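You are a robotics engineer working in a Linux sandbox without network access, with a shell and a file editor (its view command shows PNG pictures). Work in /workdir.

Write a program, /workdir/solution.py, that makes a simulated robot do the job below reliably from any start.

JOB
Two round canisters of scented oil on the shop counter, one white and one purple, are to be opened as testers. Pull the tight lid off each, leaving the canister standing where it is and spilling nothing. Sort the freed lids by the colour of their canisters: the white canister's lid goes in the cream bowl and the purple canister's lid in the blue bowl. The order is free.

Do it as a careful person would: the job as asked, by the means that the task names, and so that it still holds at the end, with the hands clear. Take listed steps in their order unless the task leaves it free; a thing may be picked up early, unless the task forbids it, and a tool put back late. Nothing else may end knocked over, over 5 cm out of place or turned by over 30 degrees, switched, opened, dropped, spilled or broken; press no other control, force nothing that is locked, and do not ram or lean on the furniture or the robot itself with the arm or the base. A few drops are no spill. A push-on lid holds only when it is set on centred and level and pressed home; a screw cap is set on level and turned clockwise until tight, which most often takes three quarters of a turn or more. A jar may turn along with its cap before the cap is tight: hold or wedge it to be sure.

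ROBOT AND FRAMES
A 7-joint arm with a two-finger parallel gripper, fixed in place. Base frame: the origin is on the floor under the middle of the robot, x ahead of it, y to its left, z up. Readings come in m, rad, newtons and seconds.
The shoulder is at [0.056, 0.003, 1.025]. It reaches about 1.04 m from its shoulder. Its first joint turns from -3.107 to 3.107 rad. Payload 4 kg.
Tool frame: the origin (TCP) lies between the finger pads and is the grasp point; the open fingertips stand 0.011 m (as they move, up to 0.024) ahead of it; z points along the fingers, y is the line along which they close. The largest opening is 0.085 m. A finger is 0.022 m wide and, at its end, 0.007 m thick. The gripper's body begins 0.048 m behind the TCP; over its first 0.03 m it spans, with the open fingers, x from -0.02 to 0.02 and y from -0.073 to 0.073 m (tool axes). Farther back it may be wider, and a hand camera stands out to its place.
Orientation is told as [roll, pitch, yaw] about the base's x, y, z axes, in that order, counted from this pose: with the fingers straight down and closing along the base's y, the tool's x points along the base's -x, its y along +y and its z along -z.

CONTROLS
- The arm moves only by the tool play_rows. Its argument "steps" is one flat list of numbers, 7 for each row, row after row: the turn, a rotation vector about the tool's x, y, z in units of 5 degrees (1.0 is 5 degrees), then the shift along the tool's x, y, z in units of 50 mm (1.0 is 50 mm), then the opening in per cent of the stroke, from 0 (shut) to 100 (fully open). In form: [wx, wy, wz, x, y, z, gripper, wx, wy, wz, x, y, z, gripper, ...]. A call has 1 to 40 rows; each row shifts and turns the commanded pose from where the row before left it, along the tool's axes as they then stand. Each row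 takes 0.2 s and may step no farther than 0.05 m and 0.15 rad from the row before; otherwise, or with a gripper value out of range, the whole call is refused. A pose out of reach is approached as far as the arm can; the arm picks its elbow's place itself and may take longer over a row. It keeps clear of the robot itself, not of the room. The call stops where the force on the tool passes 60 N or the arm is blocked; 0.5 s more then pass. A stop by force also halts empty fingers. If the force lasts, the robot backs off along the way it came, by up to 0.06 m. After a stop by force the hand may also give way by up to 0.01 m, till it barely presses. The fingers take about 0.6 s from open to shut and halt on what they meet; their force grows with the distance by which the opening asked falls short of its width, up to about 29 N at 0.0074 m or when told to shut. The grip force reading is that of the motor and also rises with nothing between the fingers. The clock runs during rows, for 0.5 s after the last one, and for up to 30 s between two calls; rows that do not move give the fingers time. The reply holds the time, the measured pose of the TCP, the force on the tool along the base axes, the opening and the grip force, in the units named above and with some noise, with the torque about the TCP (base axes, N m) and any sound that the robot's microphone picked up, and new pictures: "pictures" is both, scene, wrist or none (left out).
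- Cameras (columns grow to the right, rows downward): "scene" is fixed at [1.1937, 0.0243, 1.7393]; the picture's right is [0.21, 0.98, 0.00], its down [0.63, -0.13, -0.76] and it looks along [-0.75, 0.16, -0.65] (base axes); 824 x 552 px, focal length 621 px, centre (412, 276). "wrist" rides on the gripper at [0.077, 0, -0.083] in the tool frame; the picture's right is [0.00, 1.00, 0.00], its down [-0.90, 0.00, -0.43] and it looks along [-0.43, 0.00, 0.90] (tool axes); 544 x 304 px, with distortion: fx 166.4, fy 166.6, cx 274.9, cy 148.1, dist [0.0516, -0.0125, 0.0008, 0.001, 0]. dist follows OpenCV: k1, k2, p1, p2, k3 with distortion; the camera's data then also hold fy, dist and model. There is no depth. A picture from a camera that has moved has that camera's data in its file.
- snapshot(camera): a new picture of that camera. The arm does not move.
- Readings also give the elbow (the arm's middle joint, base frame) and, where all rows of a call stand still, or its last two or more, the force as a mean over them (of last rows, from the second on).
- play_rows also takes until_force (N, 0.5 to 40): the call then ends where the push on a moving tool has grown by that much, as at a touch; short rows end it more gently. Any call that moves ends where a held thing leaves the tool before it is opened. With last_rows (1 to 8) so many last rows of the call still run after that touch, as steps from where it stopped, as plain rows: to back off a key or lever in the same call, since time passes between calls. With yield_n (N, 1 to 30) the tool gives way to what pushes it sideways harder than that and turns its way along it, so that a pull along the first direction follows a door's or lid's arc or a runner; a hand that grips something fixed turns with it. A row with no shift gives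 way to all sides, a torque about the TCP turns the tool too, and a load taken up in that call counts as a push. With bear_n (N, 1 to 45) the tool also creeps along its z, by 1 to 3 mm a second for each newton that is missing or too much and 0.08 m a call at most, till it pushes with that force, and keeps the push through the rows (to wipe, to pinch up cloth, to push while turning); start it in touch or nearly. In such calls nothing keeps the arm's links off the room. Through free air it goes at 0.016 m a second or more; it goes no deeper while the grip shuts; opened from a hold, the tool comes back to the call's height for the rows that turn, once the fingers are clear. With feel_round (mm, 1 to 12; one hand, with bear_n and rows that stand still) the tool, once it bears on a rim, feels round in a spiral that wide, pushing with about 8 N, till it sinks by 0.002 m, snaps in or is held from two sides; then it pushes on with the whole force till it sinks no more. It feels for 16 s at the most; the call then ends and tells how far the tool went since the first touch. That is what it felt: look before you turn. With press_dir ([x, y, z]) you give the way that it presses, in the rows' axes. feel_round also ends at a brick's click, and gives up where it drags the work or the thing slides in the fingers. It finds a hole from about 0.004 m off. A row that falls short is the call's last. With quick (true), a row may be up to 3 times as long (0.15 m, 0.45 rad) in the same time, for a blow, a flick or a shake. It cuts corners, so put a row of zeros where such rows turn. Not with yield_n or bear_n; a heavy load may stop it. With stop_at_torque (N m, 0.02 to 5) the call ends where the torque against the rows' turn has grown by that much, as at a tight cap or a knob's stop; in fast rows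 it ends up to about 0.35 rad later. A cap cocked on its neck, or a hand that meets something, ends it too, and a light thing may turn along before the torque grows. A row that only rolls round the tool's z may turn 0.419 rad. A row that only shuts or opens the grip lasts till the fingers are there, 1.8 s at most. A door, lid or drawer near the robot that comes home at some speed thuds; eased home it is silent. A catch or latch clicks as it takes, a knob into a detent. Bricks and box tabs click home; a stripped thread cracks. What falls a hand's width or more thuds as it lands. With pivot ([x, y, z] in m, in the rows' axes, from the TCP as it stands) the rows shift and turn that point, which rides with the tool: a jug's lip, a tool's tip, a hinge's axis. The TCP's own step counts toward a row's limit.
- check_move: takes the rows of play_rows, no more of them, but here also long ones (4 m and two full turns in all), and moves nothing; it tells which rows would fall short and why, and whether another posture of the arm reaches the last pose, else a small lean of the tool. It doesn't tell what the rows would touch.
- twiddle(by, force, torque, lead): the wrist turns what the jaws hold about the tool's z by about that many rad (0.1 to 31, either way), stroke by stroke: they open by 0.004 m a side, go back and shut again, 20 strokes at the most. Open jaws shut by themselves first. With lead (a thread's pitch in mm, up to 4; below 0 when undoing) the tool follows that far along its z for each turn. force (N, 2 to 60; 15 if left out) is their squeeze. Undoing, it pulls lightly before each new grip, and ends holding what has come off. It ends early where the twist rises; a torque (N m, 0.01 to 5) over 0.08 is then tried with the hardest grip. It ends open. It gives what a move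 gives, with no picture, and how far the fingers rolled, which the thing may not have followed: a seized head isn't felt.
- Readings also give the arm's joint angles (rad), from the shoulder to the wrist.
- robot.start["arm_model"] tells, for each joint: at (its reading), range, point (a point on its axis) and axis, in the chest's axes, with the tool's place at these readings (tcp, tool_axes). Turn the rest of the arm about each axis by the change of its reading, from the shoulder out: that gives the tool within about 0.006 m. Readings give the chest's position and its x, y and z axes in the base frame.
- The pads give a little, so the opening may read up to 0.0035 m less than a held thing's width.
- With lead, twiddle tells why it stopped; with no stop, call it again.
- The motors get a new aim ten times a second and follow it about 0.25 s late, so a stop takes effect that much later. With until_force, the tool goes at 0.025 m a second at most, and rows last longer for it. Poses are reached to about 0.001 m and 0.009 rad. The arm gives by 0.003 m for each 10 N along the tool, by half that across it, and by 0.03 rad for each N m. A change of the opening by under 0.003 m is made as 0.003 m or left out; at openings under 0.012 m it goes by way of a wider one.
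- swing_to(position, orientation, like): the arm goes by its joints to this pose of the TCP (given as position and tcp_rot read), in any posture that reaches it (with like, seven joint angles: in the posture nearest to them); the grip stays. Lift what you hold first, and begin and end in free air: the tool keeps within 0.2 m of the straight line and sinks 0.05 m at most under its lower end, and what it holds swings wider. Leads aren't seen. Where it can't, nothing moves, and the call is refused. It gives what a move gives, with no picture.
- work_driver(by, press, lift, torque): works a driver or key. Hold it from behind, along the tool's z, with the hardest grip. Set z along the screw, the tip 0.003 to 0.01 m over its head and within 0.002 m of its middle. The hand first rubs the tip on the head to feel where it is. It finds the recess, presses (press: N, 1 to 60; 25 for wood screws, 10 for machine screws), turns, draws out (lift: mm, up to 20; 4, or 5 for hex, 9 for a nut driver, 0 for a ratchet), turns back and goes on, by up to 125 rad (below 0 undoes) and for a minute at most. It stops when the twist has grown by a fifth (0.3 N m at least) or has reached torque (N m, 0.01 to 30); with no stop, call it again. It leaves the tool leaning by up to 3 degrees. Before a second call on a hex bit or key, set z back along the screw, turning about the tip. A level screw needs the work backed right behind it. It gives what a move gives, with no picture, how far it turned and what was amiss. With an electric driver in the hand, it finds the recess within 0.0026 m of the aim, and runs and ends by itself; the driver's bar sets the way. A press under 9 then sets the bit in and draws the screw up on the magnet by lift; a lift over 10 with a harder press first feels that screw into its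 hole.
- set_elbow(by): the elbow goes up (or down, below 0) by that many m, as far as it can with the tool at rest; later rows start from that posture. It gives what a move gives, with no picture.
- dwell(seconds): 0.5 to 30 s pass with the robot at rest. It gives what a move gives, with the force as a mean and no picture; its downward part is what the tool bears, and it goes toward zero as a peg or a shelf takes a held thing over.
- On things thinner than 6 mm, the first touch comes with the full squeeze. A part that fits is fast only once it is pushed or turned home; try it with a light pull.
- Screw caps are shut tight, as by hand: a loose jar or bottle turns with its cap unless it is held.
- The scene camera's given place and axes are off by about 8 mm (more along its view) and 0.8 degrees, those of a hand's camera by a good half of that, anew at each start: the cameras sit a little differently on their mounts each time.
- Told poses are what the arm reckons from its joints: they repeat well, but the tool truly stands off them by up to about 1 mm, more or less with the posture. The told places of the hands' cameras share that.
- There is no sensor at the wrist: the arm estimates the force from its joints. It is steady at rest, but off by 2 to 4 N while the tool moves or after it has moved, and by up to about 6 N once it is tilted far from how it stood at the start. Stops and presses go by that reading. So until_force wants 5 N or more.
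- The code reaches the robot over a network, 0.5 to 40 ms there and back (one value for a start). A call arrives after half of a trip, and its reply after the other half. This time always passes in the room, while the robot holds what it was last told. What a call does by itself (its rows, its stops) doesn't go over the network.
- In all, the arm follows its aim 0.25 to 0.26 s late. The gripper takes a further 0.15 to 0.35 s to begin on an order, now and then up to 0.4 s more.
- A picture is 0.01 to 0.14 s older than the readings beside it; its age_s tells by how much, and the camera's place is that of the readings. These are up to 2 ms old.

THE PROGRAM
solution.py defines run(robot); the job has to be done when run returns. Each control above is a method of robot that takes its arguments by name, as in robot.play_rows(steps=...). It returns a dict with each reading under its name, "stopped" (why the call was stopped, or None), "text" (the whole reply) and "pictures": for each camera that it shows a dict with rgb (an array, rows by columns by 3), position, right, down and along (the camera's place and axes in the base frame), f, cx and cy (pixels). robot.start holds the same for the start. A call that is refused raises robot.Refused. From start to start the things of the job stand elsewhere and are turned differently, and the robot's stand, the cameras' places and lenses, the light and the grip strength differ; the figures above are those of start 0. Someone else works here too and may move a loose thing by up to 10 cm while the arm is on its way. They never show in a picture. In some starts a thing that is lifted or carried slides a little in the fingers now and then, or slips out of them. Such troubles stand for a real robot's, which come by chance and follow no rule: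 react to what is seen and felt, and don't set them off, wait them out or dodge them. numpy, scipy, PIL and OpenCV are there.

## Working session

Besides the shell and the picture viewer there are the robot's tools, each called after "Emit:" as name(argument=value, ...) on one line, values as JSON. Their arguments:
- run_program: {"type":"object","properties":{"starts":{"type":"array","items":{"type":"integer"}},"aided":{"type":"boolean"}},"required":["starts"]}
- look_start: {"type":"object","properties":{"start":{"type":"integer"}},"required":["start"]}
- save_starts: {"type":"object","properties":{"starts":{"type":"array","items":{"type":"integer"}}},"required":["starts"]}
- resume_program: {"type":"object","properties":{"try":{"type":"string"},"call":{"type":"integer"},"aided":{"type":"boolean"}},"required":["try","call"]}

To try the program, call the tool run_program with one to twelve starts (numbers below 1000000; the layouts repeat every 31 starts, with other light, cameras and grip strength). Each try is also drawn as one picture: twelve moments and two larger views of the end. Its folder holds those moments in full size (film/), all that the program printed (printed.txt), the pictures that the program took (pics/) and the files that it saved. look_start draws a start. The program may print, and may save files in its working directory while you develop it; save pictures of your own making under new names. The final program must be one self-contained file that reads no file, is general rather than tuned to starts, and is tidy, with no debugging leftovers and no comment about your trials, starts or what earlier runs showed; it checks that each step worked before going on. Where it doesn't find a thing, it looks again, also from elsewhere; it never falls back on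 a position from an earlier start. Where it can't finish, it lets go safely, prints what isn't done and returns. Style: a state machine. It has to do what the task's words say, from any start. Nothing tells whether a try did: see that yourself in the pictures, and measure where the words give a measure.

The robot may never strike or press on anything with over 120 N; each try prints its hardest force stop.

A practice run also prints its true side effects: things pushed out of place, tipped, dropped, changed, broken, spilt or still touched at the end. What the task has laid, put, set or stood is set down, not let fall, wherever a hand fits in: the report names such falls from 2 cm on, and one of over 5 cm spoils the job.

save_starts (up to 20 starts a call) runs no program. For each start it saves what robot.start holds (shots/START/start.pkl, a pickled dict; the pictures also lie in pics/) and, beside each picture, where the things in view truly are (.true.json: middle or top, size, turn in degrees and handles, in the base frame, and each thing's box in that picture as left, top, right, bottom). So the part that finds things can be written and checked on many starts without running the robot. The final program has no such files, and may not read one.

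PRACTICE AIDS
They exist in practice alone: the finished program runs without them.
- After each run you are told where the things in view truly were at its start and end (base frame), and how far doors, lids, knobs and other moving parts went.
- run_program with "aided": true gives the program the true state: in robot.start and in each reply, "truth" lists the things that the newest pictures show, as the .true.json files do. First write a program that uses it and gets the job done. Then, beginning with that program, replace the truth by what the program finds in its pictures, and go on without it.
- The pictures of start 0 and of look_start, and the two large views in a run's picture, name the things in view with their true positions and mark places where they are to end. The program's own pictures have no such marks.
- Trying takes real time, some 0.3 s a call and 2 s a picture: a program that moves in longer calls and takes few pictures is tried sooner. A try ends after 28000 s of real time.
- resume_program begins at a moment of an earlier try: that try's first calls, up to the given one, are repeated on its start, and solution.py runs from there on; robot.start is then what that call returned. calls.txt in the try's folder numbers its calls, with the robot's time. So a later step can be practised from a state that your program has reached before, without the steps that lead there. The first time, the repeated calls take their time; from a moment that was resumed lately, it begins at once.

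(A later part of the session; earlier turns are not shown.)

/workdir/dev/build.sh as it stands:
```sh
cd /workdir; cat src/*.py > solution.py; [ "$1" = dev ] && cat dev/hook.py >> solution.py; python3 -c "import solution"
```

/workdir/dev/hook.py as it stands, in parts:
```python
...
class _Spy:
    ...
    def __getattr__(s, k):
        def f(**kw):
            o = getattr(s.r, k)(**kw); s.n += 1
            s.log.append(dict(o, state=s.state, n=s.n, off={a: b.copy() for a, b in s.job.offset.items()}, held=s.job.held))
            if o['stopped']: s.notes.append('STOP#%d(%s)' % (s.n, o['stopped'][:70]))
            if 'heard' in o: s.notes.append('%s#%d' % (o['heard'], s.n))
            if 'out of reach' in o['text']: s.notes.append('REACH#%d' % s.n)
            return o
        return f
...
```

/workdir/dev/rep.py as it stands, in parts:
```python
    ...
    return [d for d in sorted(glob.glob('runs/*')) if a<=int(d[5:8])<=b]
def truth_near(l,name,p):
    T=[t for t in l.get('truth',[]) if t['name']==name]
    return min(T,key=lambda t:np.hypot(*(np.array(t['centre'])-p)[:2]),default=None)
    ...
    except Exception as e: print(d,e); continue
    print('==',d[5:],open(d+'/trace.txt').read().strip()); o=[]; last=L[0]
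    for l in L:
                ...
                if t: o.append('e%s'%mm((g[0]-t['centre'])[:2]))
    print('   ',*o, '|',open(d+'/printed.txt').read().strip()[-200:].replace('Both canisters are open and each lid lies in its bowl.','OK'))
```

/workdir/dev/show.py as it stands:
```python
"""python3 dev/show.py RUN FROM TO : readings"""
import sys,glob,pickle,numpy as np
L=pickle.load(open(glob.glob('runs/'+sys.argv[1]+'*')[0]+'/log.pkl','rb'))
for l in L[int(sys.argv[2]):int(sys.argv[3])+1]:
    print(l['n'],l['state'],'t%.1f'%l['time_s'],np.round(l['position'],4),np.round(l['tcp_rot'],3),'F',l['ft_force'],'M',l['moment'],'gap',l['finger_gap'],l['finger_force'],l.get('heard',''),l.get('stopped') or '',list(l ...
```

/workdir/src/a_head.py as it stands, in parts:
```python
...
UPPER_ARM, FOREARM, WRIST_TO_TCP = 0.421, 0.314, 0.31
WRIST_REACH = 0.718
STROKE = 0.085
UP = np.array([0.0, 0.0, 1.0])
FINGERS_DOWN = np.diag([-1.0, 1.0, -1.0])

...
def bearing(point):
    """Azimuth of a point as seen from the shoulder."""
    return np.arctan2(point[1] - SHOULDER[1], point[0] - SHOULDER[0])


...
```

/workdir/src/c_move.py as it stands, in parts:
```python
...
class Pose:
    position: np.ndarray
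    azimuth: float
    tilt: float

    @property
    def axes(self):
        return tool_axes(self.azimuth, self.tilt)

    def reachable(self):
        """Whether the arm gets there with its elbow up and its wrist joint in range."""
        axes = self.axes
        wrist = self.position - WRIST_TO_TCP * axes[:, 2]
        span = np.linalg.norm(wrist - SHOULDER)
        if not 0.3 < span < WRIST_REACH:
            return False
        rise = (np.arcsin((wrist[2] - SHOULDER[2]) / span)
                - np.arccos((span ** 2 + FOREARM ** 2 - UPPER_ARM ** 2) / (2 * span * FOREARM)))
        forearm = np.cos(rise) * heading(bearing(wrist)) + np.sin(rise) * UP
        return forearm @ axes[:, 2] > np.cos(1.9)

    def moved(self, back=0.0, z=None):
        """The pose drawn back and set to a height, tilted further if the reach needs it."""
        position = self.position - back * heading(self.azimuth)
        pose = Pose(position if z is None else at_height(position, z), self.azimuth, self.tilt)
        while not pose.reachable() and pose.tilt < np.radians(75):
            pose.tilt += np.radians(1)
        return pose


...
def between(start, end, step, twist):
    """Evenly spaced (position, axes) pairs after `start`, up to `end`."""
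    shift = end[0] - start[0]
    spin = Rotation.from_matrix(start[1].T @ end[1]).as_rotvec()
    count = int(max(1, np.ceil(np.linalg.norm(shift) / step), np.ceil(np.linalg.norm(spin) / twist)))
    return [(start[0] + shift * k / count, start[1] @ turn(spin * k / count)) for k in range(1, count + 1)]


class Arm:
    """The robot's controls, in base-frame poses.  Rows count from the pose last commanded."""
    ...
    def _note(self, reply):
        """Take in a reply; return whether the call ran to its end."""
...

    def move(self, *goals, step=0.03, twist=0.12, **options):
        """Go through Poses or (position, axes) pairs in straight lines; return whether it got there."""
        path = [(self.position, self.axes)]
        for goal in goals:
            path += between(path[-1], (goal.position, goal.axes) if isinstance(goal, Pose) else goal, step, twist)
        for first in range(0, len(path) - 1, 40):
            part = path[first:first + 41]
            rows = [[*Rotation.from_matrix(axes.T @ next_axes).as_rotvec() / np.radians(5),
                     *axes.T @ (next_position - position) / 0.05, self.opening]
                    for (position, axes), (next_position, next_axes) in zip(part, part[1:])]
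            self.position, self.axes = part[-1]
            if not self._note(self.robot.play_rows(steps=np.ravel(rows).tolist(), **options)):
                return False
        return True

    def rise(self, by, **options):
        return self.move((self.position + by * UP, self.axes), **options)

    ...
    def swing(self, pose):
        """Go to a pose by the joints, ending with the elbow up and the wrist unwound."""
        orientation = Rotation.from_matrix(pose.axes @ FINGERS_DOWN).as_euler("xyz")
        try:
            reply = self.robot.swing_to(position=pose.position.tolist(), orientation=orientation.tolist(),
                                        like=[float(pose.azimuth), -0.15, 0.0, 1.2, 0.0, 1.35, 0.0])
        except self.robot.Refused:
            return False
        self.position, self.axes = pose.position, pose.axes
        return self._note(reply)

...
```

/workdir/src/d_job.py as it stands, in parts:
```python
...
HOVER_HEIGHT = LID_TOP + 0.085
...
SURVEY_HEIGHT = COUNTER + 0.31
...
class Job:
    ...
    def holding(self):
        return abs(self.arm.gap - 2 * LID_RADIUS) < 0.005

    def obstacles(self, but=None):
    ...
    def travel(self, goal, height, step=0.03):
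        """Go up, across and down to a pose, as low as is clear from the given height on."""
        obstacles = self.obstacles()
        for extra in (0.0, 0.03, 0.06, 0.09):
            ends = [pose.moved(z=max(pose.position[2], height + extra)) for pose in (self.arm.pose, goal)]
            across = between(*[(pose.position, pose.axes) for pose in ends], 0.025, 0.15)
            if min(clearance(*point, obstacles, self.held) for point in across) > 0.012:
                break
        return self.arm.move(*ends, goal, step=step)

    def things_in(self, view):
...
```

Emit:
run_program(starts=[0,2,15,7], aided=true)

```text
start 0: the program ran to its end; ended at 93 s after 61 calls; force stops 0; side effects: none; picture: runs/015_start0/film.png
truly, at the start (base frame, m): lidded canister middle [0.699, 0.199, 1.128], turned -36.0 degrees; canister lid middle [0.699, 0.199, 1.173], turned -36.0 degrees; mixing bowl middle [0.73, -0.011, 1.104], turned -148.0 degrees; lidded canister middle [0.624, 0.385, 1.128], turned -49.0 degrees; canister lid middle [0.624, 0.385, 1.173], turned -49.0 degrees; mixing bowl middle [0.529, 0.132, 1.104], turned -15.0 degrees
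truly, at the end (base frame, m): lidded canister middle [0.699, 0.199, 1.128], turned -36.0 degrees; canister lid middle [0.73, -0.01, 1.108], turned -54.0 degrees; mixing bowl middle [0.729, -0.01, 1.104], turned -147.0 degrees; lidded canister middle [0.624, 0.386, 1.128], turned -49.0 degrees; canister lid middle [0.528, 0.13, 1.107], turned -67.0 degrees; mixing bowl middle [0.529, 0.13, 1.104], turned -15.0 degrees; marker cap middle [0.438, 0.388, 1.206], turned 135.0 degrees; marker cap middle [0.419, 0.406, 1.206], turned 135.0 degrees; marker pen middle [0.419, 0.406, 1.151], turned 135.0 degrees; pen pot middle [0.427, 0.397, 1.135], turned 125.0 degrees; marker cap middle [0.403, 0.498, 1.27], turned 135.0 degrees; marker cap middle [0.498, 0.469, 1.206], turned 135.0 degrees; marker cap middle [0.479, 0.488, 1.206], turned 135.0 degrees; marker pen middle [0.497, 0.469, 1.151], turned 135.0 degrees
Both canisters are open and each lid lies in its bowl.

start 2: the program ran to its end; ended at 95 s after 61 calls; force stops 0; side effects: none; picture: runs/015_start2/film.png
truly, at the start (base frame, m): lidded canister middle [0.878, 0.157, 1.128], turned -114.0 degrees; canister lid middle [0.878, 0.157, 1.173], turned -114.0 degrees; mixing bowl middle [0.796, -0.109, 1.104], turned -27.0 degrees; lidded canister middle [0.706, 0.24, 1.128], turned -105.0 degrees; canister lid middle [0.706, 0.24, 1.173], turned -105.0 degrees; mixing bowl middle [0.62, 0.011, 1.104], turned -114.0 degrees; pen pot middle [0.599, 0.278, 1.135], turned 125.0 degrees; marker cap middle [0.609, 0.269, 1.206], turned 135.0 degrees; marker cap middle [0.591, 0.287, 1.206], turned 135.0 degrees; marker pen middle [0.669, 0.349, 1.151], turned 135.0 degrees;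 marker pen middle [0.584, 0.387, 1.183], turned 135.0 degrees; pen pot middle [0.659, 0.359, 1.129], turned 125.0 degrees; marker cap middle [0.669, 0.35, 1.206], turned 135.0 degrees; marker cap middle [0.651, 0.368, 1.206], turned 135.0 degrees; marker cap middle [0.576, 0.378, 1.27], turned 135.0 degrees; pen pot middle [0.59, 0.414, 1.129], turned 125.0 degrees
truly, at the end (base frame, m): lidded canister middle [0.879, 0.156, 1.128], turned -114.0 degrees; canister lid middle [0.795, -0.109, 1.107], turned -132.0 degrees; mixing bowl middle [0.795, -0.109, 1.104], turned -26.0 degrees; lidded canister middle [0.705, 0.242, 1.128], turned -105.0 degrees; canister lid middle [0.619, 0.01, 1.108], turned -124.0 degrees; mixing bowl middle [0.619, 0.01, 1.104], turned -114.0 degrees; marker cap middle [0.609, 0.269, 1.206], turned 135.0 degrees; marker cap middle [0.591, 0.287, 1.206], turned 135.0 degrees; marker pen middle [0.609, 0.268, 1.151], turned 135.0 degrees; marker pen middle [0.59, 0.286, 1.151], turned 135.0 degrees; marker cap middle [0.576, 0.378, 1.27], turned 135.0 degrees; pen pot middle [0.599, 0.278, 1.135], turned 125.0 degrees; marker cap middle [0.669, 0.35, 1.206], turned 135.0 degrees; marker cap middle [0.651, 0.368, 1.206], turned 135.0 degrees; marker pen middle [0.584, 0.387, 1.183], turned 135.0 degrees; marker pen middle [0.669, 0.349, 1.151], turned 135.0 degrees
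Both canisters are open and each lid lies in its bowl.

start 15: the program ran to its end; ended at 92 s after 64 calls; force stops 0; side effects: none; picture: runs/015_start15/film.png
truly, at the start (base frame, m): lidded canister middle [0.441, 0.175, 1.128], turned -2.0 degrees; canister lid middle [0.441, 0.175, 1.173], turned -2.0 degrees; mixing bowl middle [0.596, 0.378, 1.104], turned 170.0 degrees; lidded canister middle [0.486, 0.025, 1.128], turned 139.0 degrees; canister lid middle [0.486, 0.025, 1.173], turned 139.0 degrees; mixing bowl middle [0.621, 0.127, 1.104], turned -99.0 degrees; marker pen middle [0.44, -0.266, 1.151], turned -90.0 degrees; pen pot middle [0.44, -0.254, 1.129], turned -100.0 degrees; tip cup middle [0.45, -0.352, 1.129], turned -90.0 degrees; marker cap middle [0.439, -0.266, 1.206], turned -90.0 degrees; marker pen middle [0.464, -0.24, 1.183], turned -90.0 degrees; marker pen middle [0.43, -0.178, 1.151], turned -90.0 degrees; pen pot middle [0.43, -0.166, 1.129], turned -100.0 degrees; marker cap middle [0.429, -0.178, 1.206], turned -90.0 degrees; marker pen middle [0.43, -0.152, 1.151], turned -90.0 degrees; marker cap middle [0.429, -0.152, 1.206], turned -90.0 degrees
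truly, at the end (base frame, m): lidded canister middle [0.441, 0.174, 1.128], turned -3.0 degrees; canister lid middle [0.596, 0.378, 1.108], turned 10.0 degrees; mixing bowl middle [0.595, 0.378, 1.104], turned 171.0 degrees; lidded canister middle [0.486, 0.024, 1.128], turned 139.0 degrees; canister lid middle [0.621, 0.127, 1.108], turned 147.0 degrees; mixing bowl middle [0.62, 0.126, 1.104], turned -99.0 degrees; marker cap middle [0.429, -0.152, 1.206], turned -90.0 degrees; marker cap middle [0.529, -0.137, 1.206], turned -90.0 degrees; marker cap middle [0.429, -0.178, 1.206], turned -90.0 degrees; marker cap middle [0.529, -0.163, 1.206], turned -90.0 degrees; marker pen middle [0.43, -0.152, 1.151], turned -90.0 degrees; marker pen middle [0.53, -0.137, 1.151], turned -90.0 degrees; marker cap middle [0.475, -0.239, 1.27], turned -90.0 degrees; marker pen middle [0.43, -0.178, 1.151], turned -90.0 degrees; pen pot middle [0.43, -0.166, 1.129], turned -100.0 degrees; small glass middle [0.48, 0.402, 1.119], turned -90.0 degrees
Both canisters are open and each lid lies in its bowl.

start 7: the program ran to its end; ended at 110 s after 78 calls; force stops 0; side effects: none; picture: runs/015_start7/film.png
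truly, at the start (base frame, m): lidded canister middle [0.376, 0.658, 1.128], turned -169.0 degrees; canister lid middle [0.376, 0.658, 1.173], turned -169.0 degrees; mixing bowl middle [0.5, 0.404, 1.104], turned 180.0 degrees; lidded canister middle [0.193, 0.611, 1.128], turned 5.0 degrees; canister lid middle [0.193, 0.611, 1.173], turned 5.0 degrees; mixing bowl middle [0.359, 0.369, 1.104], turned 87.0 degrees
truly, at the end (base frame, m): lidded canister middle [0.376, 0.658, 1.128], turned -169.0 degrees; canister lid middle [0.376, 0.658, 1.173], turned -169.0 degrees; mixing bowl middle [0.5, 0.404, 1.104], turned 180.0 degrees; lidded canister middle [0.193, 0.611, 1.128], turned 5.0 degrees; canister lid middle [0.193, 0.611, 1.173], turned 5.0 degrees; mixing bowl middle [0.359, 0.369, 1.104], turned 87.0 degrees; marker cap middle [0.085, 0.475, 1.206], turned -180.0 degrees; marker cap middle [0.059, 0.475, 1.206], turned -180.0 degrees; marker pen middle [0.085, 0.474, 1.151], turned -180.0 degrees; marker pen middle [0.059, 0.474, 1.151], turned -180.0 degrees; pen pot middle [0.071, 0.474, 1.135], turned 170.0 degrees; marker cap middle [-0.017, 0.529, 1.27], turned 180.0 degrees; marker cap middle [0.07, 0.575, 1.206], turned -180.0 degrees; marker cap middle [0.044, 0.575, 1.206], turned -180.0 degrees; marker pen middle [0.07, 0.574, 1.151], turned -180.0 degrees; marker pen middle [-0.018, 0.54, 1.183], turned 180.0 degrees
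Not done: the purple canister's lid is not in the blue bowl (the hand could not be set round the lid).
Not done: the white canister's lid is not in the cream bowl (the hand could not be set round the lid).
```

```bash
cd /workdir; python3 dev/rep.py 15 15 | cut -c1-900; python3 dev/show.py 015_start7 12 22 | cut -c1-170
```

```text
== 015_start0 unfold:1 survey:3 choose:5 hover:5 calibrate:7 hover:13 reach:15 grip:20 pry:21[pop#22] lift:24 carry:28 set_down:30 check:35 choose:37 hover:37 reach:39 grip:44 pry:45[pop#45] lift:47 carry:51 set_down:53 check:58 choose:60 park:60 report:62
    off[0.2, -0.6, 2.4] grasp(t23 s0) e[0.2, 0.1] rel(t23 s0) e[1.8, -1.0] grasp(t25 s0) e[0.8, 0.1] rel(t25 s0) e[-0.3, 0.8] | OK
== 015_start15 unfold:1 survey:3 choose:5 hover:5 calibrate:7 hover:13 reach:15 grip:20 pry:21[pop#22] lift:24 carry:28 carry:30 set_down:32 check:37 choose:39 hover:39 reach:41 grip:46 pry:47[pop#48] lift:50 carry:54 set_down:56 check:61 choose:63 park:63 report:65
    off[8.3, -1.3, -2.5] grasp(t22 s0) e[0.6, 1.2] rel(t22 s0) e[1.6, 1.4] grasp(t22 s0) e[1.1, 0.6] rel(t22 s0) e[2.2, 2.1] | OK
== 015_start2 unfold:1 survey:3 choose:5 hover:5 calibrate:7 hover:13 reach:15 grip:20 pry:21[pop#21] lift:23 carry:27 set_down:29 check:34 choose:36 hover:36 reach:38 grip:43 pry:44[pop#45] lift:47 carry:51 set_down:53 check:58 choose:60 park:60 report:62
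    off[-0.3, -4.2, 0.4] grasp(t26 s0) e[-0.1, 1.1] rel(t26 s0) e[1.0, 0.5] grasp(t48 s0) e[0.6, 0.3] rel(t48 s0) e[1.5, -0.1] | OK
== 015_start7 unfold:1 survey:3 choose:5 hover:5[REACH#5] relocate:6[REACH#6] hover:8[REACH#8] relocate:9[REACH#9] hover:11[REACH#11] relocate:12[REACH#12] hover:14[REACH#14] relocate:15[REACH#15] hover:17[REACH#17] relocate:18[REACH#18] hover:20[REACH#20] relocate:21[REACH#21] hover:23[REACH#23] relocate:24[REACH#24] hover:26[REACH#26] relocate:27[REACH#27] hover:29[REACH#29] relocate:30[REACH#30] hover:32[REACH#32] relocate:33[REACH#33] hover:35[REACH#35] relocate:36[REACH#36] hover:38[REACH#38] relocate:39[REACH#39] hover:41 choose:41 hover:41[REACH#41] relocate:42[REACH#42] hover:44[REACH#44] relocate:45[REACH#45] hover:47[REACH#47] relocate:48[REACH#48] hover:50[REACH#50] relocate:51[REACH#51] hover:53[REACH#53] relocate:54[REACH#54] hover:56[REACH#56] relocate:57[REACH#57] hover:59[REACH#59] relocate:60[REACH#60] hover:62[REACH#62] relocate:63[REACH#63] hover:65[REACH#65] relocate:
    | one: the purple canister's lid is not in the blue bowl (the hand could not be set round the lid).
Not done: the white canister's lid is not in the cream bowl (the hand could not be set round the lid).
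12 relocate t27.7 [0.2289 0.4304 1.344 ] [-0.002  0.581 -1.599] F [1.0, 0.9, 0.2] M [-0.05, 0.17, 0.07] gap 0.0851 0.0   []
13 relocate t28.4 [0.229  0.4304 1.3439] [-0.002  0.581 -1.599] F [0.9, 1.0, 0.2] M [-0.04, 0.16, 0.07] gap 0.0851 0.0   ['scene', 'wrist']
14 hover t30.9 [0.2284 0.4311 1.3428] [-0.002  0.58  -1.599] F [1.3, 0.6, -0.2] M [-0.09, 0.14, -0.03] gap 0.0851 0.0   []
15 relocate t31.6 [0.228  0.4312 1.3449] [-0.002  0.581 -1.599] F [1.4, 0.7, -0.2] M [-0.19, 0.15, 0.02] gap 0.0851 0.1   []
16 relocate t32.3 [0.2282 0.4312 1.3446] [-0.002  0.581 -1.599] F [1.4, 0.7, -0.2] M [-0.18, 0.13, 0.02] gap 0.0851 0.1   ['scene', 'wrist']
17 hover t34.9 [0.2269 0.4332 1.342 ] [-0.002  0.58  -1.599] F [1.2, -0.2, -1.2] M [-0.05, 0.14, 0.07] gap 0.0851 0.0   []
18 relocate t35.7 [0.2276 0.4324 1.3459] [ 0.007  0.586 -1.602] F [1.2, 0.3, -0.4] M [-0.1, 0.07, 0.15] gap 0.0851 0.1   []
19 relocate t36.4 [0.2276 0.4324 1.3458] [ 0.005  0.586 -1.602] F [1.2, 0.3, -0.4] M [-0.1, 0.07, 0.16] gap 0.0851 0.2   ['scene', 'wrist']
20 hover t39.1 [0.2269 0.4331 1.3457] [ 0.     0.59  -1.606] F [1.2, 0.8, -0.4] M [-0.16, 0.08, 0.13] gap 0.0851 0.1   []
21 relocate t39.8 [0.2271 0.4333 1.3479] [-0.002  0.593 -1.607] F [1.5, 0.7, 0.3] M [-0.27, 0.18, 0.19] gap 0.0851 0.1   []
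22 relocate t40.5 [0.227  0.4333 1.3478] [ 0.     0.592 -1.605] F [1.5, 0.6, 0.3] M [-0.26, 0.19, 0.19] gap 0.0851 0.1   ['scene', 'wrist']
```

View /workdir/runs/015_start0/film.png

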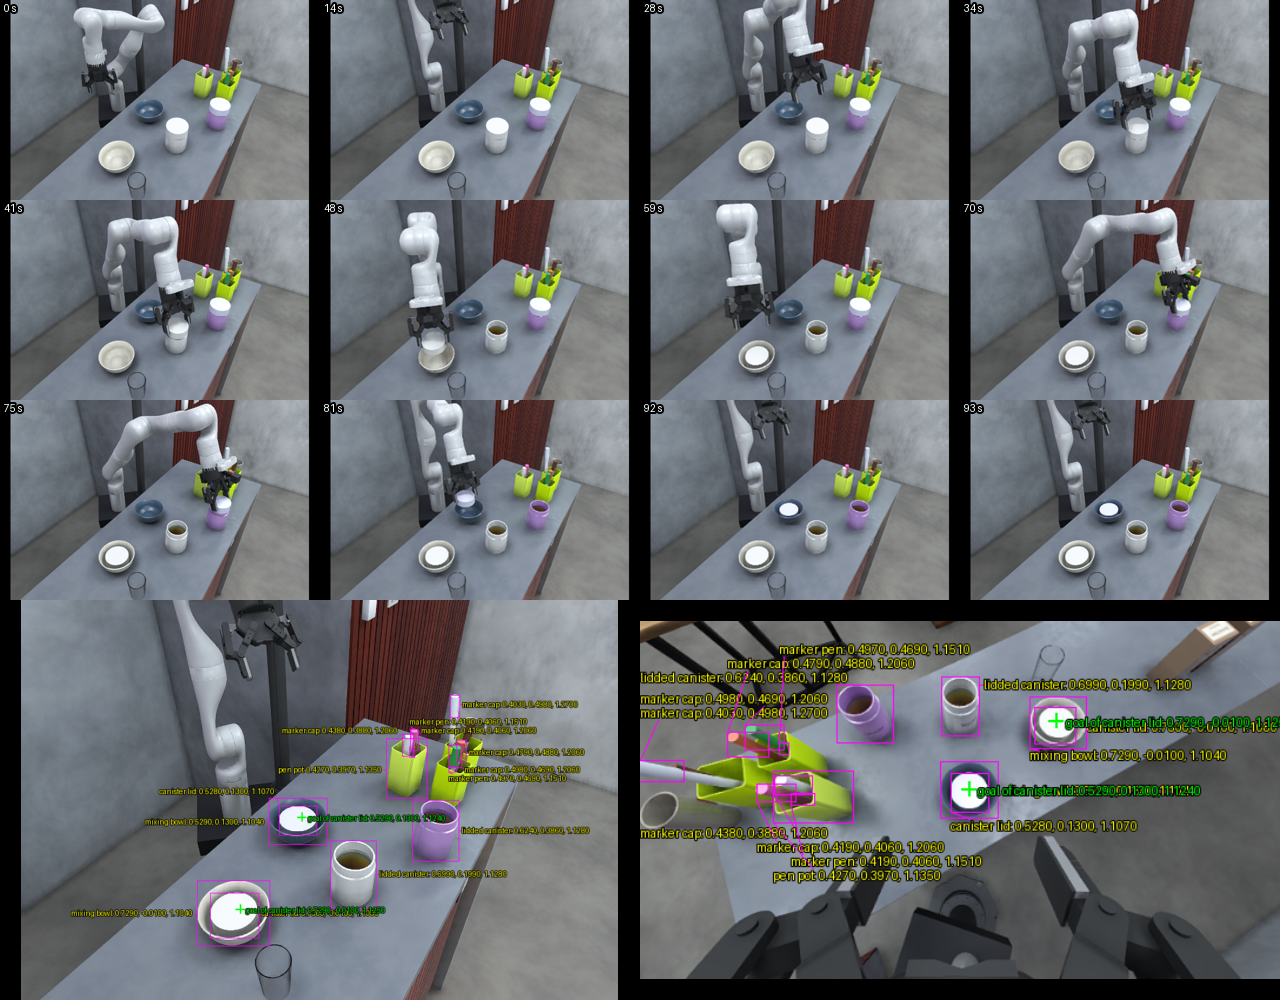

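```bash
cd /workdir && python3 - <<'E'
import pickle,numpy as np
L=pickle.load(open('runs/015_start7/log.pkl','rb'))
print(L[0]['arm_model']['range'])
for n in (0,1,2,3,5,6,8):
    l=L[n]; print(n,l['state'],l['position'],l['tcp_rot'],l['joint angles'],l['elbow']); 
    if n in (5,6): print('   ',[x for x in l['text'].split('\n') if 'reach' in x])
A=[a for l in L[:6] for a in l.get('after',[])]
print(A[-1]['grasp'],A[-1]['places'],len(A[-1]['clutter']))
L=pickle.load(open('runs/008_start15/log.pkl','rb'))
for n in (34,36):
    l=L[n]; print(n,l['state'],l['position'],l['tcp_rot'],l['joint angles'],l['elbow'],[x for x in l['text'].split('\n') if 'reach' in x])
E
```

```text
[[-3.05433, 3.05433], [-2.19911, 2.19911], [-3.05433, 3.05433], [0.03491, 2.53073], [-3.05433, 3.05433], [-2.04204, 2.04204], [-3.05433, 3.05433]]
0 start [0.3729, 0.0133, 1.1292] [0.0, 0.0, 0.0] [1.95, -0.564, 1.171, 1.621, 0.524, 1.738, 2.395] [0.1501, -0.2008, 1.3831]
1 unfold [0.4753, 0.0174, 1.3896] [0.026, -0.597, -0.007] [1.93, -0.316, 1.117, 0.911, 0.682, 1.787, 2.73] [0.1119, -0.1141, 1.427]
2 unfold [0.2441, 0.3103, 1.3896] [0.0, 0.7, -2.119] [1.0, -0.213, -0.024, 1.133, -0.002, 1.52, -0.005] [0.0171, -0.078, 1.4361]
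3 survey [0.2442, 0.3103, 1.3896] [0.0, 0.7, -2.119] [1.0, -0.213, -0.024, 1.134, -0.003, 1.52, -0.005] [0.0171, -0.078, 1.4361]
5 hover [0.2291, 0.4328, 1.3288] [0.046, 0.551, -1.567] [3.063, -0.234, 1.614, 1.03, 0.178, 1.538, 0.225] [0.1521, 0.0049, 1.4359]
    ['out of reach, approached as far as the arm can: row 6 (row 6: joint 1 at its end (1 is at the shoulder); short by 0.01 m and 0.035 rad)']
6 relocate [0.228, 0.4308, 1.339] [0.042, 0.569, -1.564] [3.058, -0.272, 1.522, 1.005, 0.248, 1.56, 0.182] [0.168, 0.0022, 1.4318]
    ['out of reach, approached as far as the arm can: row 1 (row 1: joint 1 at its end (1 is at the shoulder); short by 0.01 m and 0.017 rad)']
8 hover [0.2289, 0.4305, 1.3387] [-0.004, 0.569, -1.599] [3.07, -0.246, 1.627, 0.991, 0.15, 1.566, 0.216] [0.157, 0.0049, 1.434]
(array([0.18673938, 0.59991158, 1.182     ]), np.float64(2.053306586941249), np.float64(0.3839724354387525)) {'purple': array([0.18673938, 0.59991158, 1.187     ]), 'white': array([0.3686657 , 0.64605582, 1.187     ]), 'cream': array([0.49184719, 0.39413555, 1.128     ]), 'blue': array([0.35195143, 0.35846136, 1.128     ])} 23
34 relocate [0.3857, -0.142, 1.3882] [-0.005, 0.696, 2.728] [0.159, -0.253, 0.305, 1.15, 0.23, 1.546, -0.171] [-0.041, -0.022, 1.433] []
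36 relocate [0.1429, 0.2236, 1.389] [0.0, 0.695, -2.106] [0.606, -0.473, -0.182, 1.218, -0.236, 1.698, 0.124] [-0.095, -0.1139, 1.3991] ["out of reach, approached as far as the arm can: row 17 (row 17: the arm would meet the robot's body; short by 0.023 m and 0.07 rad)"]
```

```bash
cd /workdir && python3 - <<'E'
import pickle,numpy as np
for r in ('015_start0','015_start2','015_start15'):
    L=pickle.load(open('runs/%s/log.pkl'%r,'rb')); print(r); last=None
    for l in L:
        if l.get('after') and l['state'] in('unfold','hover','reach','carry','set_down','park'):
            p=np.array(l['position']); print(' ',l['n'],l['state'],'r%.2f az%.2f'%(np.hypot(p[0]-.056,p[1]),np.arctan2(p[1],p[0]-.056)),np.round(l['joint angles'],2),l['elbow'][2])
E
```

```text
015_start0
  2 unfold r0.37 az0.28 [ 0.22 -0.2  -0.03  1.12 -0.02  1.52  0.01] 1.4369
  6 hover r0.61 az0.30 [ 0.28  0.52 -0.05  0.5   0.04  1.68 -0.01] 1.389
  14 hover r0.61 az0.30 [ 0.28  0.52 -0.05  0.51  0.04  1.68 -0.01] 1.39
  19 reach r0.67 az0.30 [ 0.28  0.64 -0.05  0.59  0.04  1.51 -0.02] 1.3623
  29 carry r0.65 az-0.02 [-0.02  0.55  0.    0.8  -0.    1.39  0.  ] 1.3838
  34 set_down r0.67 az-0.02 [-0.01  0.62  0.01  0.72 -0.    1.4  -0.  ] 1.3679
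  38 hover r0.62 az0.59 [ 0.56  0.55 -0.13  0.47  0.09  1.67 -0.03] 1.3838
  43 reach r0.69 az0.60 [ 0.56  0.66 -0.13  0.57  0.1   1.48 -0.04] 1.3571
  52 carry r0.46 az0.26 [ 0.24  0.04 -0.03  1.51  0.01  1.16 -0.01] 1.4449
  57 set_down r0.49 az0.27 [ 0.24  0.1  -0.03  1.5   0.01  1.11 -0.02] 1.444
  61 park r0.37 az0.29 [ 0.3  -0.19 -0.01  1.12  0.01  1.52 -0.01] 1.4378
015_start2
  2 unfold r0.45 az0.09 [-0.18 -0.01 -0.26  0.97  0.    1.49  0.  ] 1.4459
  6 hover r0.63 az0.35 [ 0.24  0.56 -0.35  0.49  0.26  1.65 -0.09] 1.3841
  14 hover r0.63 az0.35 [ 0.26  0.56 -0.31  0.47  0.23  1.65 -0.07] 1.3811
  19 reach r0.69 az0.36 [ 0.25  0.67 -0.37  0.59  0.29  1.45 -0.11] 1.3562
  28 carry r0.54 az0.01 [-0.2   0.22 -0.28  1.33  0.09  1.15 -0.08] 1.436
  33 set_down r0.56 az0.02 [-0.17  0.28 -0.27  1.3   0.12  1.13 -0.11] 1.4301
  37 hover r0.77 az0.18 [ 0.09  0.64 -0.3   0.57  0.26  1.11 -0.09] 1.362
  42 reach r0.84 az0.19 [ 0.11  0.79 -0.27  0.59  0.28  0.94 -0.11] 1.322
  52 carry r0.73 az-0.15 [-0.3   0.46 -0.25  1.22  0.2   0.65 -0.13] 1.4029
  57 set_down r0.75 az-0.15 [-0.27  0.51 -0.22  1.18  0.22  0.63 -0.15] 1.3927
  61 park r0.46 az0.11 [-0.23  0.01 -0.35  0.95  0.02  1.49 -0.01] 1.4459
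015_start15
  2 unfold r0.36 az0.30 [ 0.26 -0.22 -0.03  1.13 -0.01  1.53 -0.  ] 1.436
  6 hover r0.36 az0.43 [ 0.3  -0.12 -0.1   1.31 -0.02  1.57  0.01] 1.4419
  14 hover r0.36 az0.43 [ 0.29 -0.13 -0.12  1.32 -0.02  1.57  0.02] 1.442
  19 reach r0.42 az0.43 [ 0.29 -0.02 -0.14  1.52  0.    1.26 -0.01] 1.4452
  29 carry r0.62 az0.61 [ 0.53  0.49 -0.17  0.91  0.1   1.37 -0.06] 1.397
  31 carry r0.63 az0.61 [ 0.54  0.52 -0.16  0.84  0.1   1.4  -0.05] 1.3891
  36 set_down r0.66 az0.61 [ 0.55  0.6  -0.16  0.76  0.11  1.4  -0.05] 1.3729
  40 hover r0.37 az0.06 [ 0.16 -0.12  0.09  1.31  0.02  1.56 -0.02] 1.4431
  45 reach r0.43 az0.06 [ 0.15 -0.01  0.09  1.5   0.    1.26  0.  ] 1.4459
  55 carry r0.55 az0.22 [ 0.24  0.27  0.02  1.22 -0.    1.26  0.  ] 1.4302
  60 set_down r0.58 az0.22 [ 0.23  0.36  0.02  1.14 -0.01  1.26  0.01] 1.4189
  64 park r0.36 az0.35 [ 0.27 -0.22 -0.05  1.14 -0.02  1.52  0.01] 1.4349
```

```bash
cd /workdir; cat src/a_head.py src/b_see.py src/c_move.py > solution.py; cat >> solution.py <<'E'
def rows_for(a,*goals,step=.03,twist=.12):
    path=[(a.position,a.axes)]
    for g in goals: path+=between(path[-1],(g.position,g.axes),step,twist)
    return np.ravel([[*Rotation.from_matrix(axes.T @ next_axes).as_rotvec() / np.radians(5), *axes.T @ (next_position - position) / 0.05, 100] for (position, axes), (next_position, next_axes) in zip(path, path[1:])]).tolist()
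def run(robot):
    a=Arm(robot)
    g=Pose(np.array([0.18673938, 0.59991158, 1.182]),2.0533,0.384).moved(back=.06,z=1.272)
    rad=Pose(g.position,bearing(g.position),g.tilt).moved()
    for goals in ((g,),(rad,g)):
        o=robot.check_move(steps=rows_for(a,*goals)); print({k:v for k,v in o.items() if k!='pictures'})
    a.move(rad); print(a.reading['joint angles'])
    a.move(g); print(a.reading['joint angles'])
    a.move(g.moved(z=1.36)); print(a.reading['joint angles'])
    print(a.swing(Pose(a.position,2.0533,0.384))); print(a.reading['joint angles'],a.reading['text'][:300])
E
```

```text
(no output)
```

Emit:
resume_program(try="015_start7", call=4)

```text
start 7: the program ran to its end; ended at 28 s after 6 calls; force stops 0; side effects: none; picture: runs/016_start7/film.png
truly, at the start (base frame, m): lidded canister middle [0.376, 0.658, 1.128], turned -169.0 degrees; canister lid middle [0.376, 0.658, 1.173], turned -169.0 degrees; mixing bowl middle [0.5, 0.404, 1.104], turned 180.0 degrees; lidded canister middle [0.193, 0.611, 1.128], turned 5.0 degrees; canister lid middle [0.193, 0.611, 1.173], turned 5.0 degrees; mixing bowl middle [0.359, 0.369, 1.104], turned 87.0 degrees
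truly, at the end (base frame, m): lidded canister middle [0.376, 0.658, 1.128], turned -169.0 degrees; canister lid middle [0.376, 0.658, 1.173], turned -169.0 degrees; mixing bowl middle [0.5, 0.404, 1.104], turned 180.0 degrees; lidded canister middle [0.193, 0.611, 1.128], turned 5.0 degrees; canister lid middle [0.193, 0.611, 1.173], turned 5.0 degrees; mixing bowl middle [0.359, 0.369, 1.104], turned 87.0 degrees; marker cap middle [0.085, 0.475, 1.206], turned -180.0 degrees; marker cap middle [0.059, 0.475, 1.206], turned -180.0 degrees; marker pen middle [0.085, 0.474, 1.151], turned -180.0 degrees; marker cap middle [0.07, 0.575, 1.206], turned -180.0 degrees; marker pen middle [0.059, 0.474, 1.151], turned -180.0 degrees; pen pot middle [0.071, 0.474, 1.135], turned 170.0 degrees; marker cap middle [0.044, 0.575, 1.206], turned -180.0 degrees; marker cap middle [-0.017, 0.529, 1.27], turned 180.0 degrees; marker pen middle [0.07, 0.574, 1.151], turned -180.0 degrees; marker pen middle [0.044, 0.574, 1.151], turned -180.0 degrees
{'stopped': None, 'text': 'would fall short: row 5, 6, 7, 8, 9 (row 5: joint 1 at its end (1 is at the shoulder); short by 0.01 m and 0.035 rad; another posture of the arm reaches the last pose)', 'would fall short': 'row 5, 6, 7, 8, 9 (row 5: joint 1 at its end (1 is at the shoulder); short by 0.01 m and 0.035 rad; another posture of the arm reaches the last pose)'}
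{'stopped': None, 'text': 'would fall short: row 5, 6, 7, 8, 9, 14, 15 (row 5: joint 1 at its end (1 is at the shoulder); short by 0.011 m and 0.017 rad; another posture of the arm reaches the last pose)', 'would fall short': 'row 5, 6, 7, 8, 9, 14, 15 (row 5: joint 1 at its end (1 is at the shoulder); short by 0.011 m and 0.017 rad; another posture of the arm reaches the last pose)'}
[3.067, -0.152, 1.595, 1.072, 0.3, 1.515, -0.202]
[3.081, -0.161, 1.599, 1.068, 0.305, 1.515, -0.19]
[3.075, -0.175, 1.583, 1.066, 0.302, 1.504, -0.168]
True
[0.963, 0.393, -0.044, 0.476, -0.358, 2.047, 0.846] time_s: 28.2
position: [0.228, 0.4361, 1.33]
tcp_rot: [-0.002, 0.386, -1.091]
ft_force: [1.9, 1.9, -0.4]
moment: [-0.23, 0.32, 0.14]
finger_gap: 0.0851
finger_force: 0.0
joint angles: [0.963, 0.393, -0.044, 0.476, -0.358, 2.047, 0.846]
elbow: [0.1558, 0.129, 1.4142]
chest position: [0.0, 0.0001, 1.0
```

```bash
cd /workdir && cat > dev/ed.py <<'E'
def sub(f,a,b):
    f='src/'+f; s=open(f).read(); assert s.count(a)==1,(f,a,s.count(a)); open(f,'w').write(s.replace(a,b))
def between(f,a,b,new):
    """replace from marker a up to (not including) marker b"""
    f='src/'+f; s=open(f).read(); assert s.count(a)==1,(f,a,s.count(a)); i=s.index(a); j=s.index(b,i+len(a)) if b else len(s); open(f,'w').write(s[:i]+new+s[j:])
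E
python3 - <<'E'
import sys; sys.path.insert(0,'dev')
from ed import *
between('c_move.py','    def move(self, *goals','    def rise(','''    def _plan(self, goals, step, twist):
        """The poses on the straight lines through Poses or (position, axes) pairs, and a row for each."""
        path = [(self.position, self.axes)]
        for goal in goals:
            path += between(path[-1], (goal.position, goal.axes) if isinstance(goal, Pose) else goal, step, twist)
        rows = [[*Rotation.from_matrix(axes.T @ next_axes).as_rotvec() / np.radians(5),
                 *axes.T @ (next_position - position) / 0.05, self.opening]
                for (position, axes), (next_position, next_axes) in zip(path, path[1:])]
        return path[1:], rows

    def can_move(self, *goals):
        rows = self._plan(goals, 0.03, 0.12)[1]
        return "would fall short" not in self.robot.check_move(steps=np.ravel(rows[:MOST_ROWS]).tolist())

    def move(self, *goals, step=0.03, twist=0.12, **options):
        """Go through the goals in straight lines; return whether the tool got there."""
        path, rows = self._plan(goals, step, twist)
        for first in range(0, len(rows), MOST_ROWS):
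            part = slice(first, first + MOST_ROWS)
            self.position, self.axes = path[part][-1]
            if not self._note(self.robot.play_rows(steps=np.ravel(rows[part]).tolist(), **options)):
                return False
        return True

''')
sub('c_move.py','''        try:
            reply = self.robot.swing_to(position=pose.position.tolist(), orientation=orientation.tolist(),
                                        like=[float(pose.azimuth), -0.15, 0.0, 1.2, 0.0, 1.35, 0.0])''','''        like = [float(bearing(pose.position - WRIST_TO_TCP * pose.axes[:, 2])), 0.1, 0.0, 1.0, 0.0, 1.4, 0.0]
        try:
            reply = self.robot.swing_to(position=pose.position.tolist(), orientation=orientation.tolist(), like=like)''')
sub('c_move.py','''    @property
    def pose(self):''','''    @property
    def wound_up(self):
        """Whether the upper arm has twisted so far that a joint may soon be at its end."""
        return np.abs(self.reading["joint angles"])[[0, 2, 4, 6]].max() > 2.5

    @property
    def pose(self):''')
sub('a_head.py','STROKE = 0.085\n','STROKE = 0.085\nMOST_ROWS = 40\n')
sub('d_job.py','''        obstacles = self.obstacles()
        for extra''','''        arm, obstacles = self.arm, self.obstacles()
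        for extra''')
sub('d_job.py','for pose in (self.arm.pose, goal)]','for pose in (arm.pose, goal)]')
sub('d_job.py','''        return self.arm.move(*ends, goal, step=step)
''','''        if arm.can_move(*ends, goal) and arm.move(*ends, goal, step=step) and not arm.wound_up:
            return True
        if self.held is not None and not self.holding():
            return False
        arm.move(arm.pose.moved(z=SURVEY_HEIGHT))
        return (arm.position[2] > HOVER_HEIGHT and arm.swing(goal.moved(z=SURVEY_HEIGHT))
                and arm.move(ends[1], goal, step=step))
''')
sub('d_job.py','''        """Go up, across and down to a pose, as low as is clear from the given height on."""''','''        """Go up, across and down to a pose, as low as is clear from the given height on.
        Where the joints do not allow that, swing there high over everything."""''')
s=open('dev/hook.py').read()
s=s.replace("o = getattr(s.r, k)(**kw); s.n += 1\n","o = getattr(s.r, k)(**kw)\n            if k == 'check_move':\n                if 'would fall short' in o: s.notes.append('SHORT(%s)' % o['text'][18:90])\n                return o\n            s.n += 1\n")
open('dev/hook.py','w').write(s)
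s=open('dev/rep.py').read()
s=s.replace("""    print('==',d[5:],open(d+'/trace.txt').read().strip()); o=[]""","""    print('==',d[5:],short(open(d+'/trace.txt').read().strip())); o=[]""")
s=s.replace("def truth_near","""import re
def short(t):
    t=re.sub(r'unfold:1 survey:3 choose:\\d+ hover:\\d+ calibrate:\\d+ ','~ ',t)
    t=re.sub(r'hover:\\d+ reach:\\d+ grip:\\d+ pry:(\\d+)\\[pop#(\\d+)\\] lift:\\d+',lambda m:'G(%d)@%s'%(int(m[2])-int(m[1])+1,m[1]),t)
    t=re.sub(r'carry:\\d+ set_down:(\\d+) check:\\d+ choose:\\d+',r'P@\\1',t)
    t=re.sub(r' park:\\d+ report:\\d+','.',t)
    return t[:900]
def truth_near""")
s=s.replace("print('   ',*o, '|'","print('   ',*o[:13], '|'")
open('dev/rep.py','w').write(s)
E
sh dev/build.sh dev; cat runs/016_start7/calls.txt
```

```text
1 3.7 s play_rows
2 12.2 s swing_to
3 13.3 s play_rows
4 14.0 s play_rows
5 14.1 s check_move
6 14.1 s check_move
7 19.0 s play_rows
8 19.7 s play_rows
9 20.4 s play_rows
10 28.2 s swing_to
```

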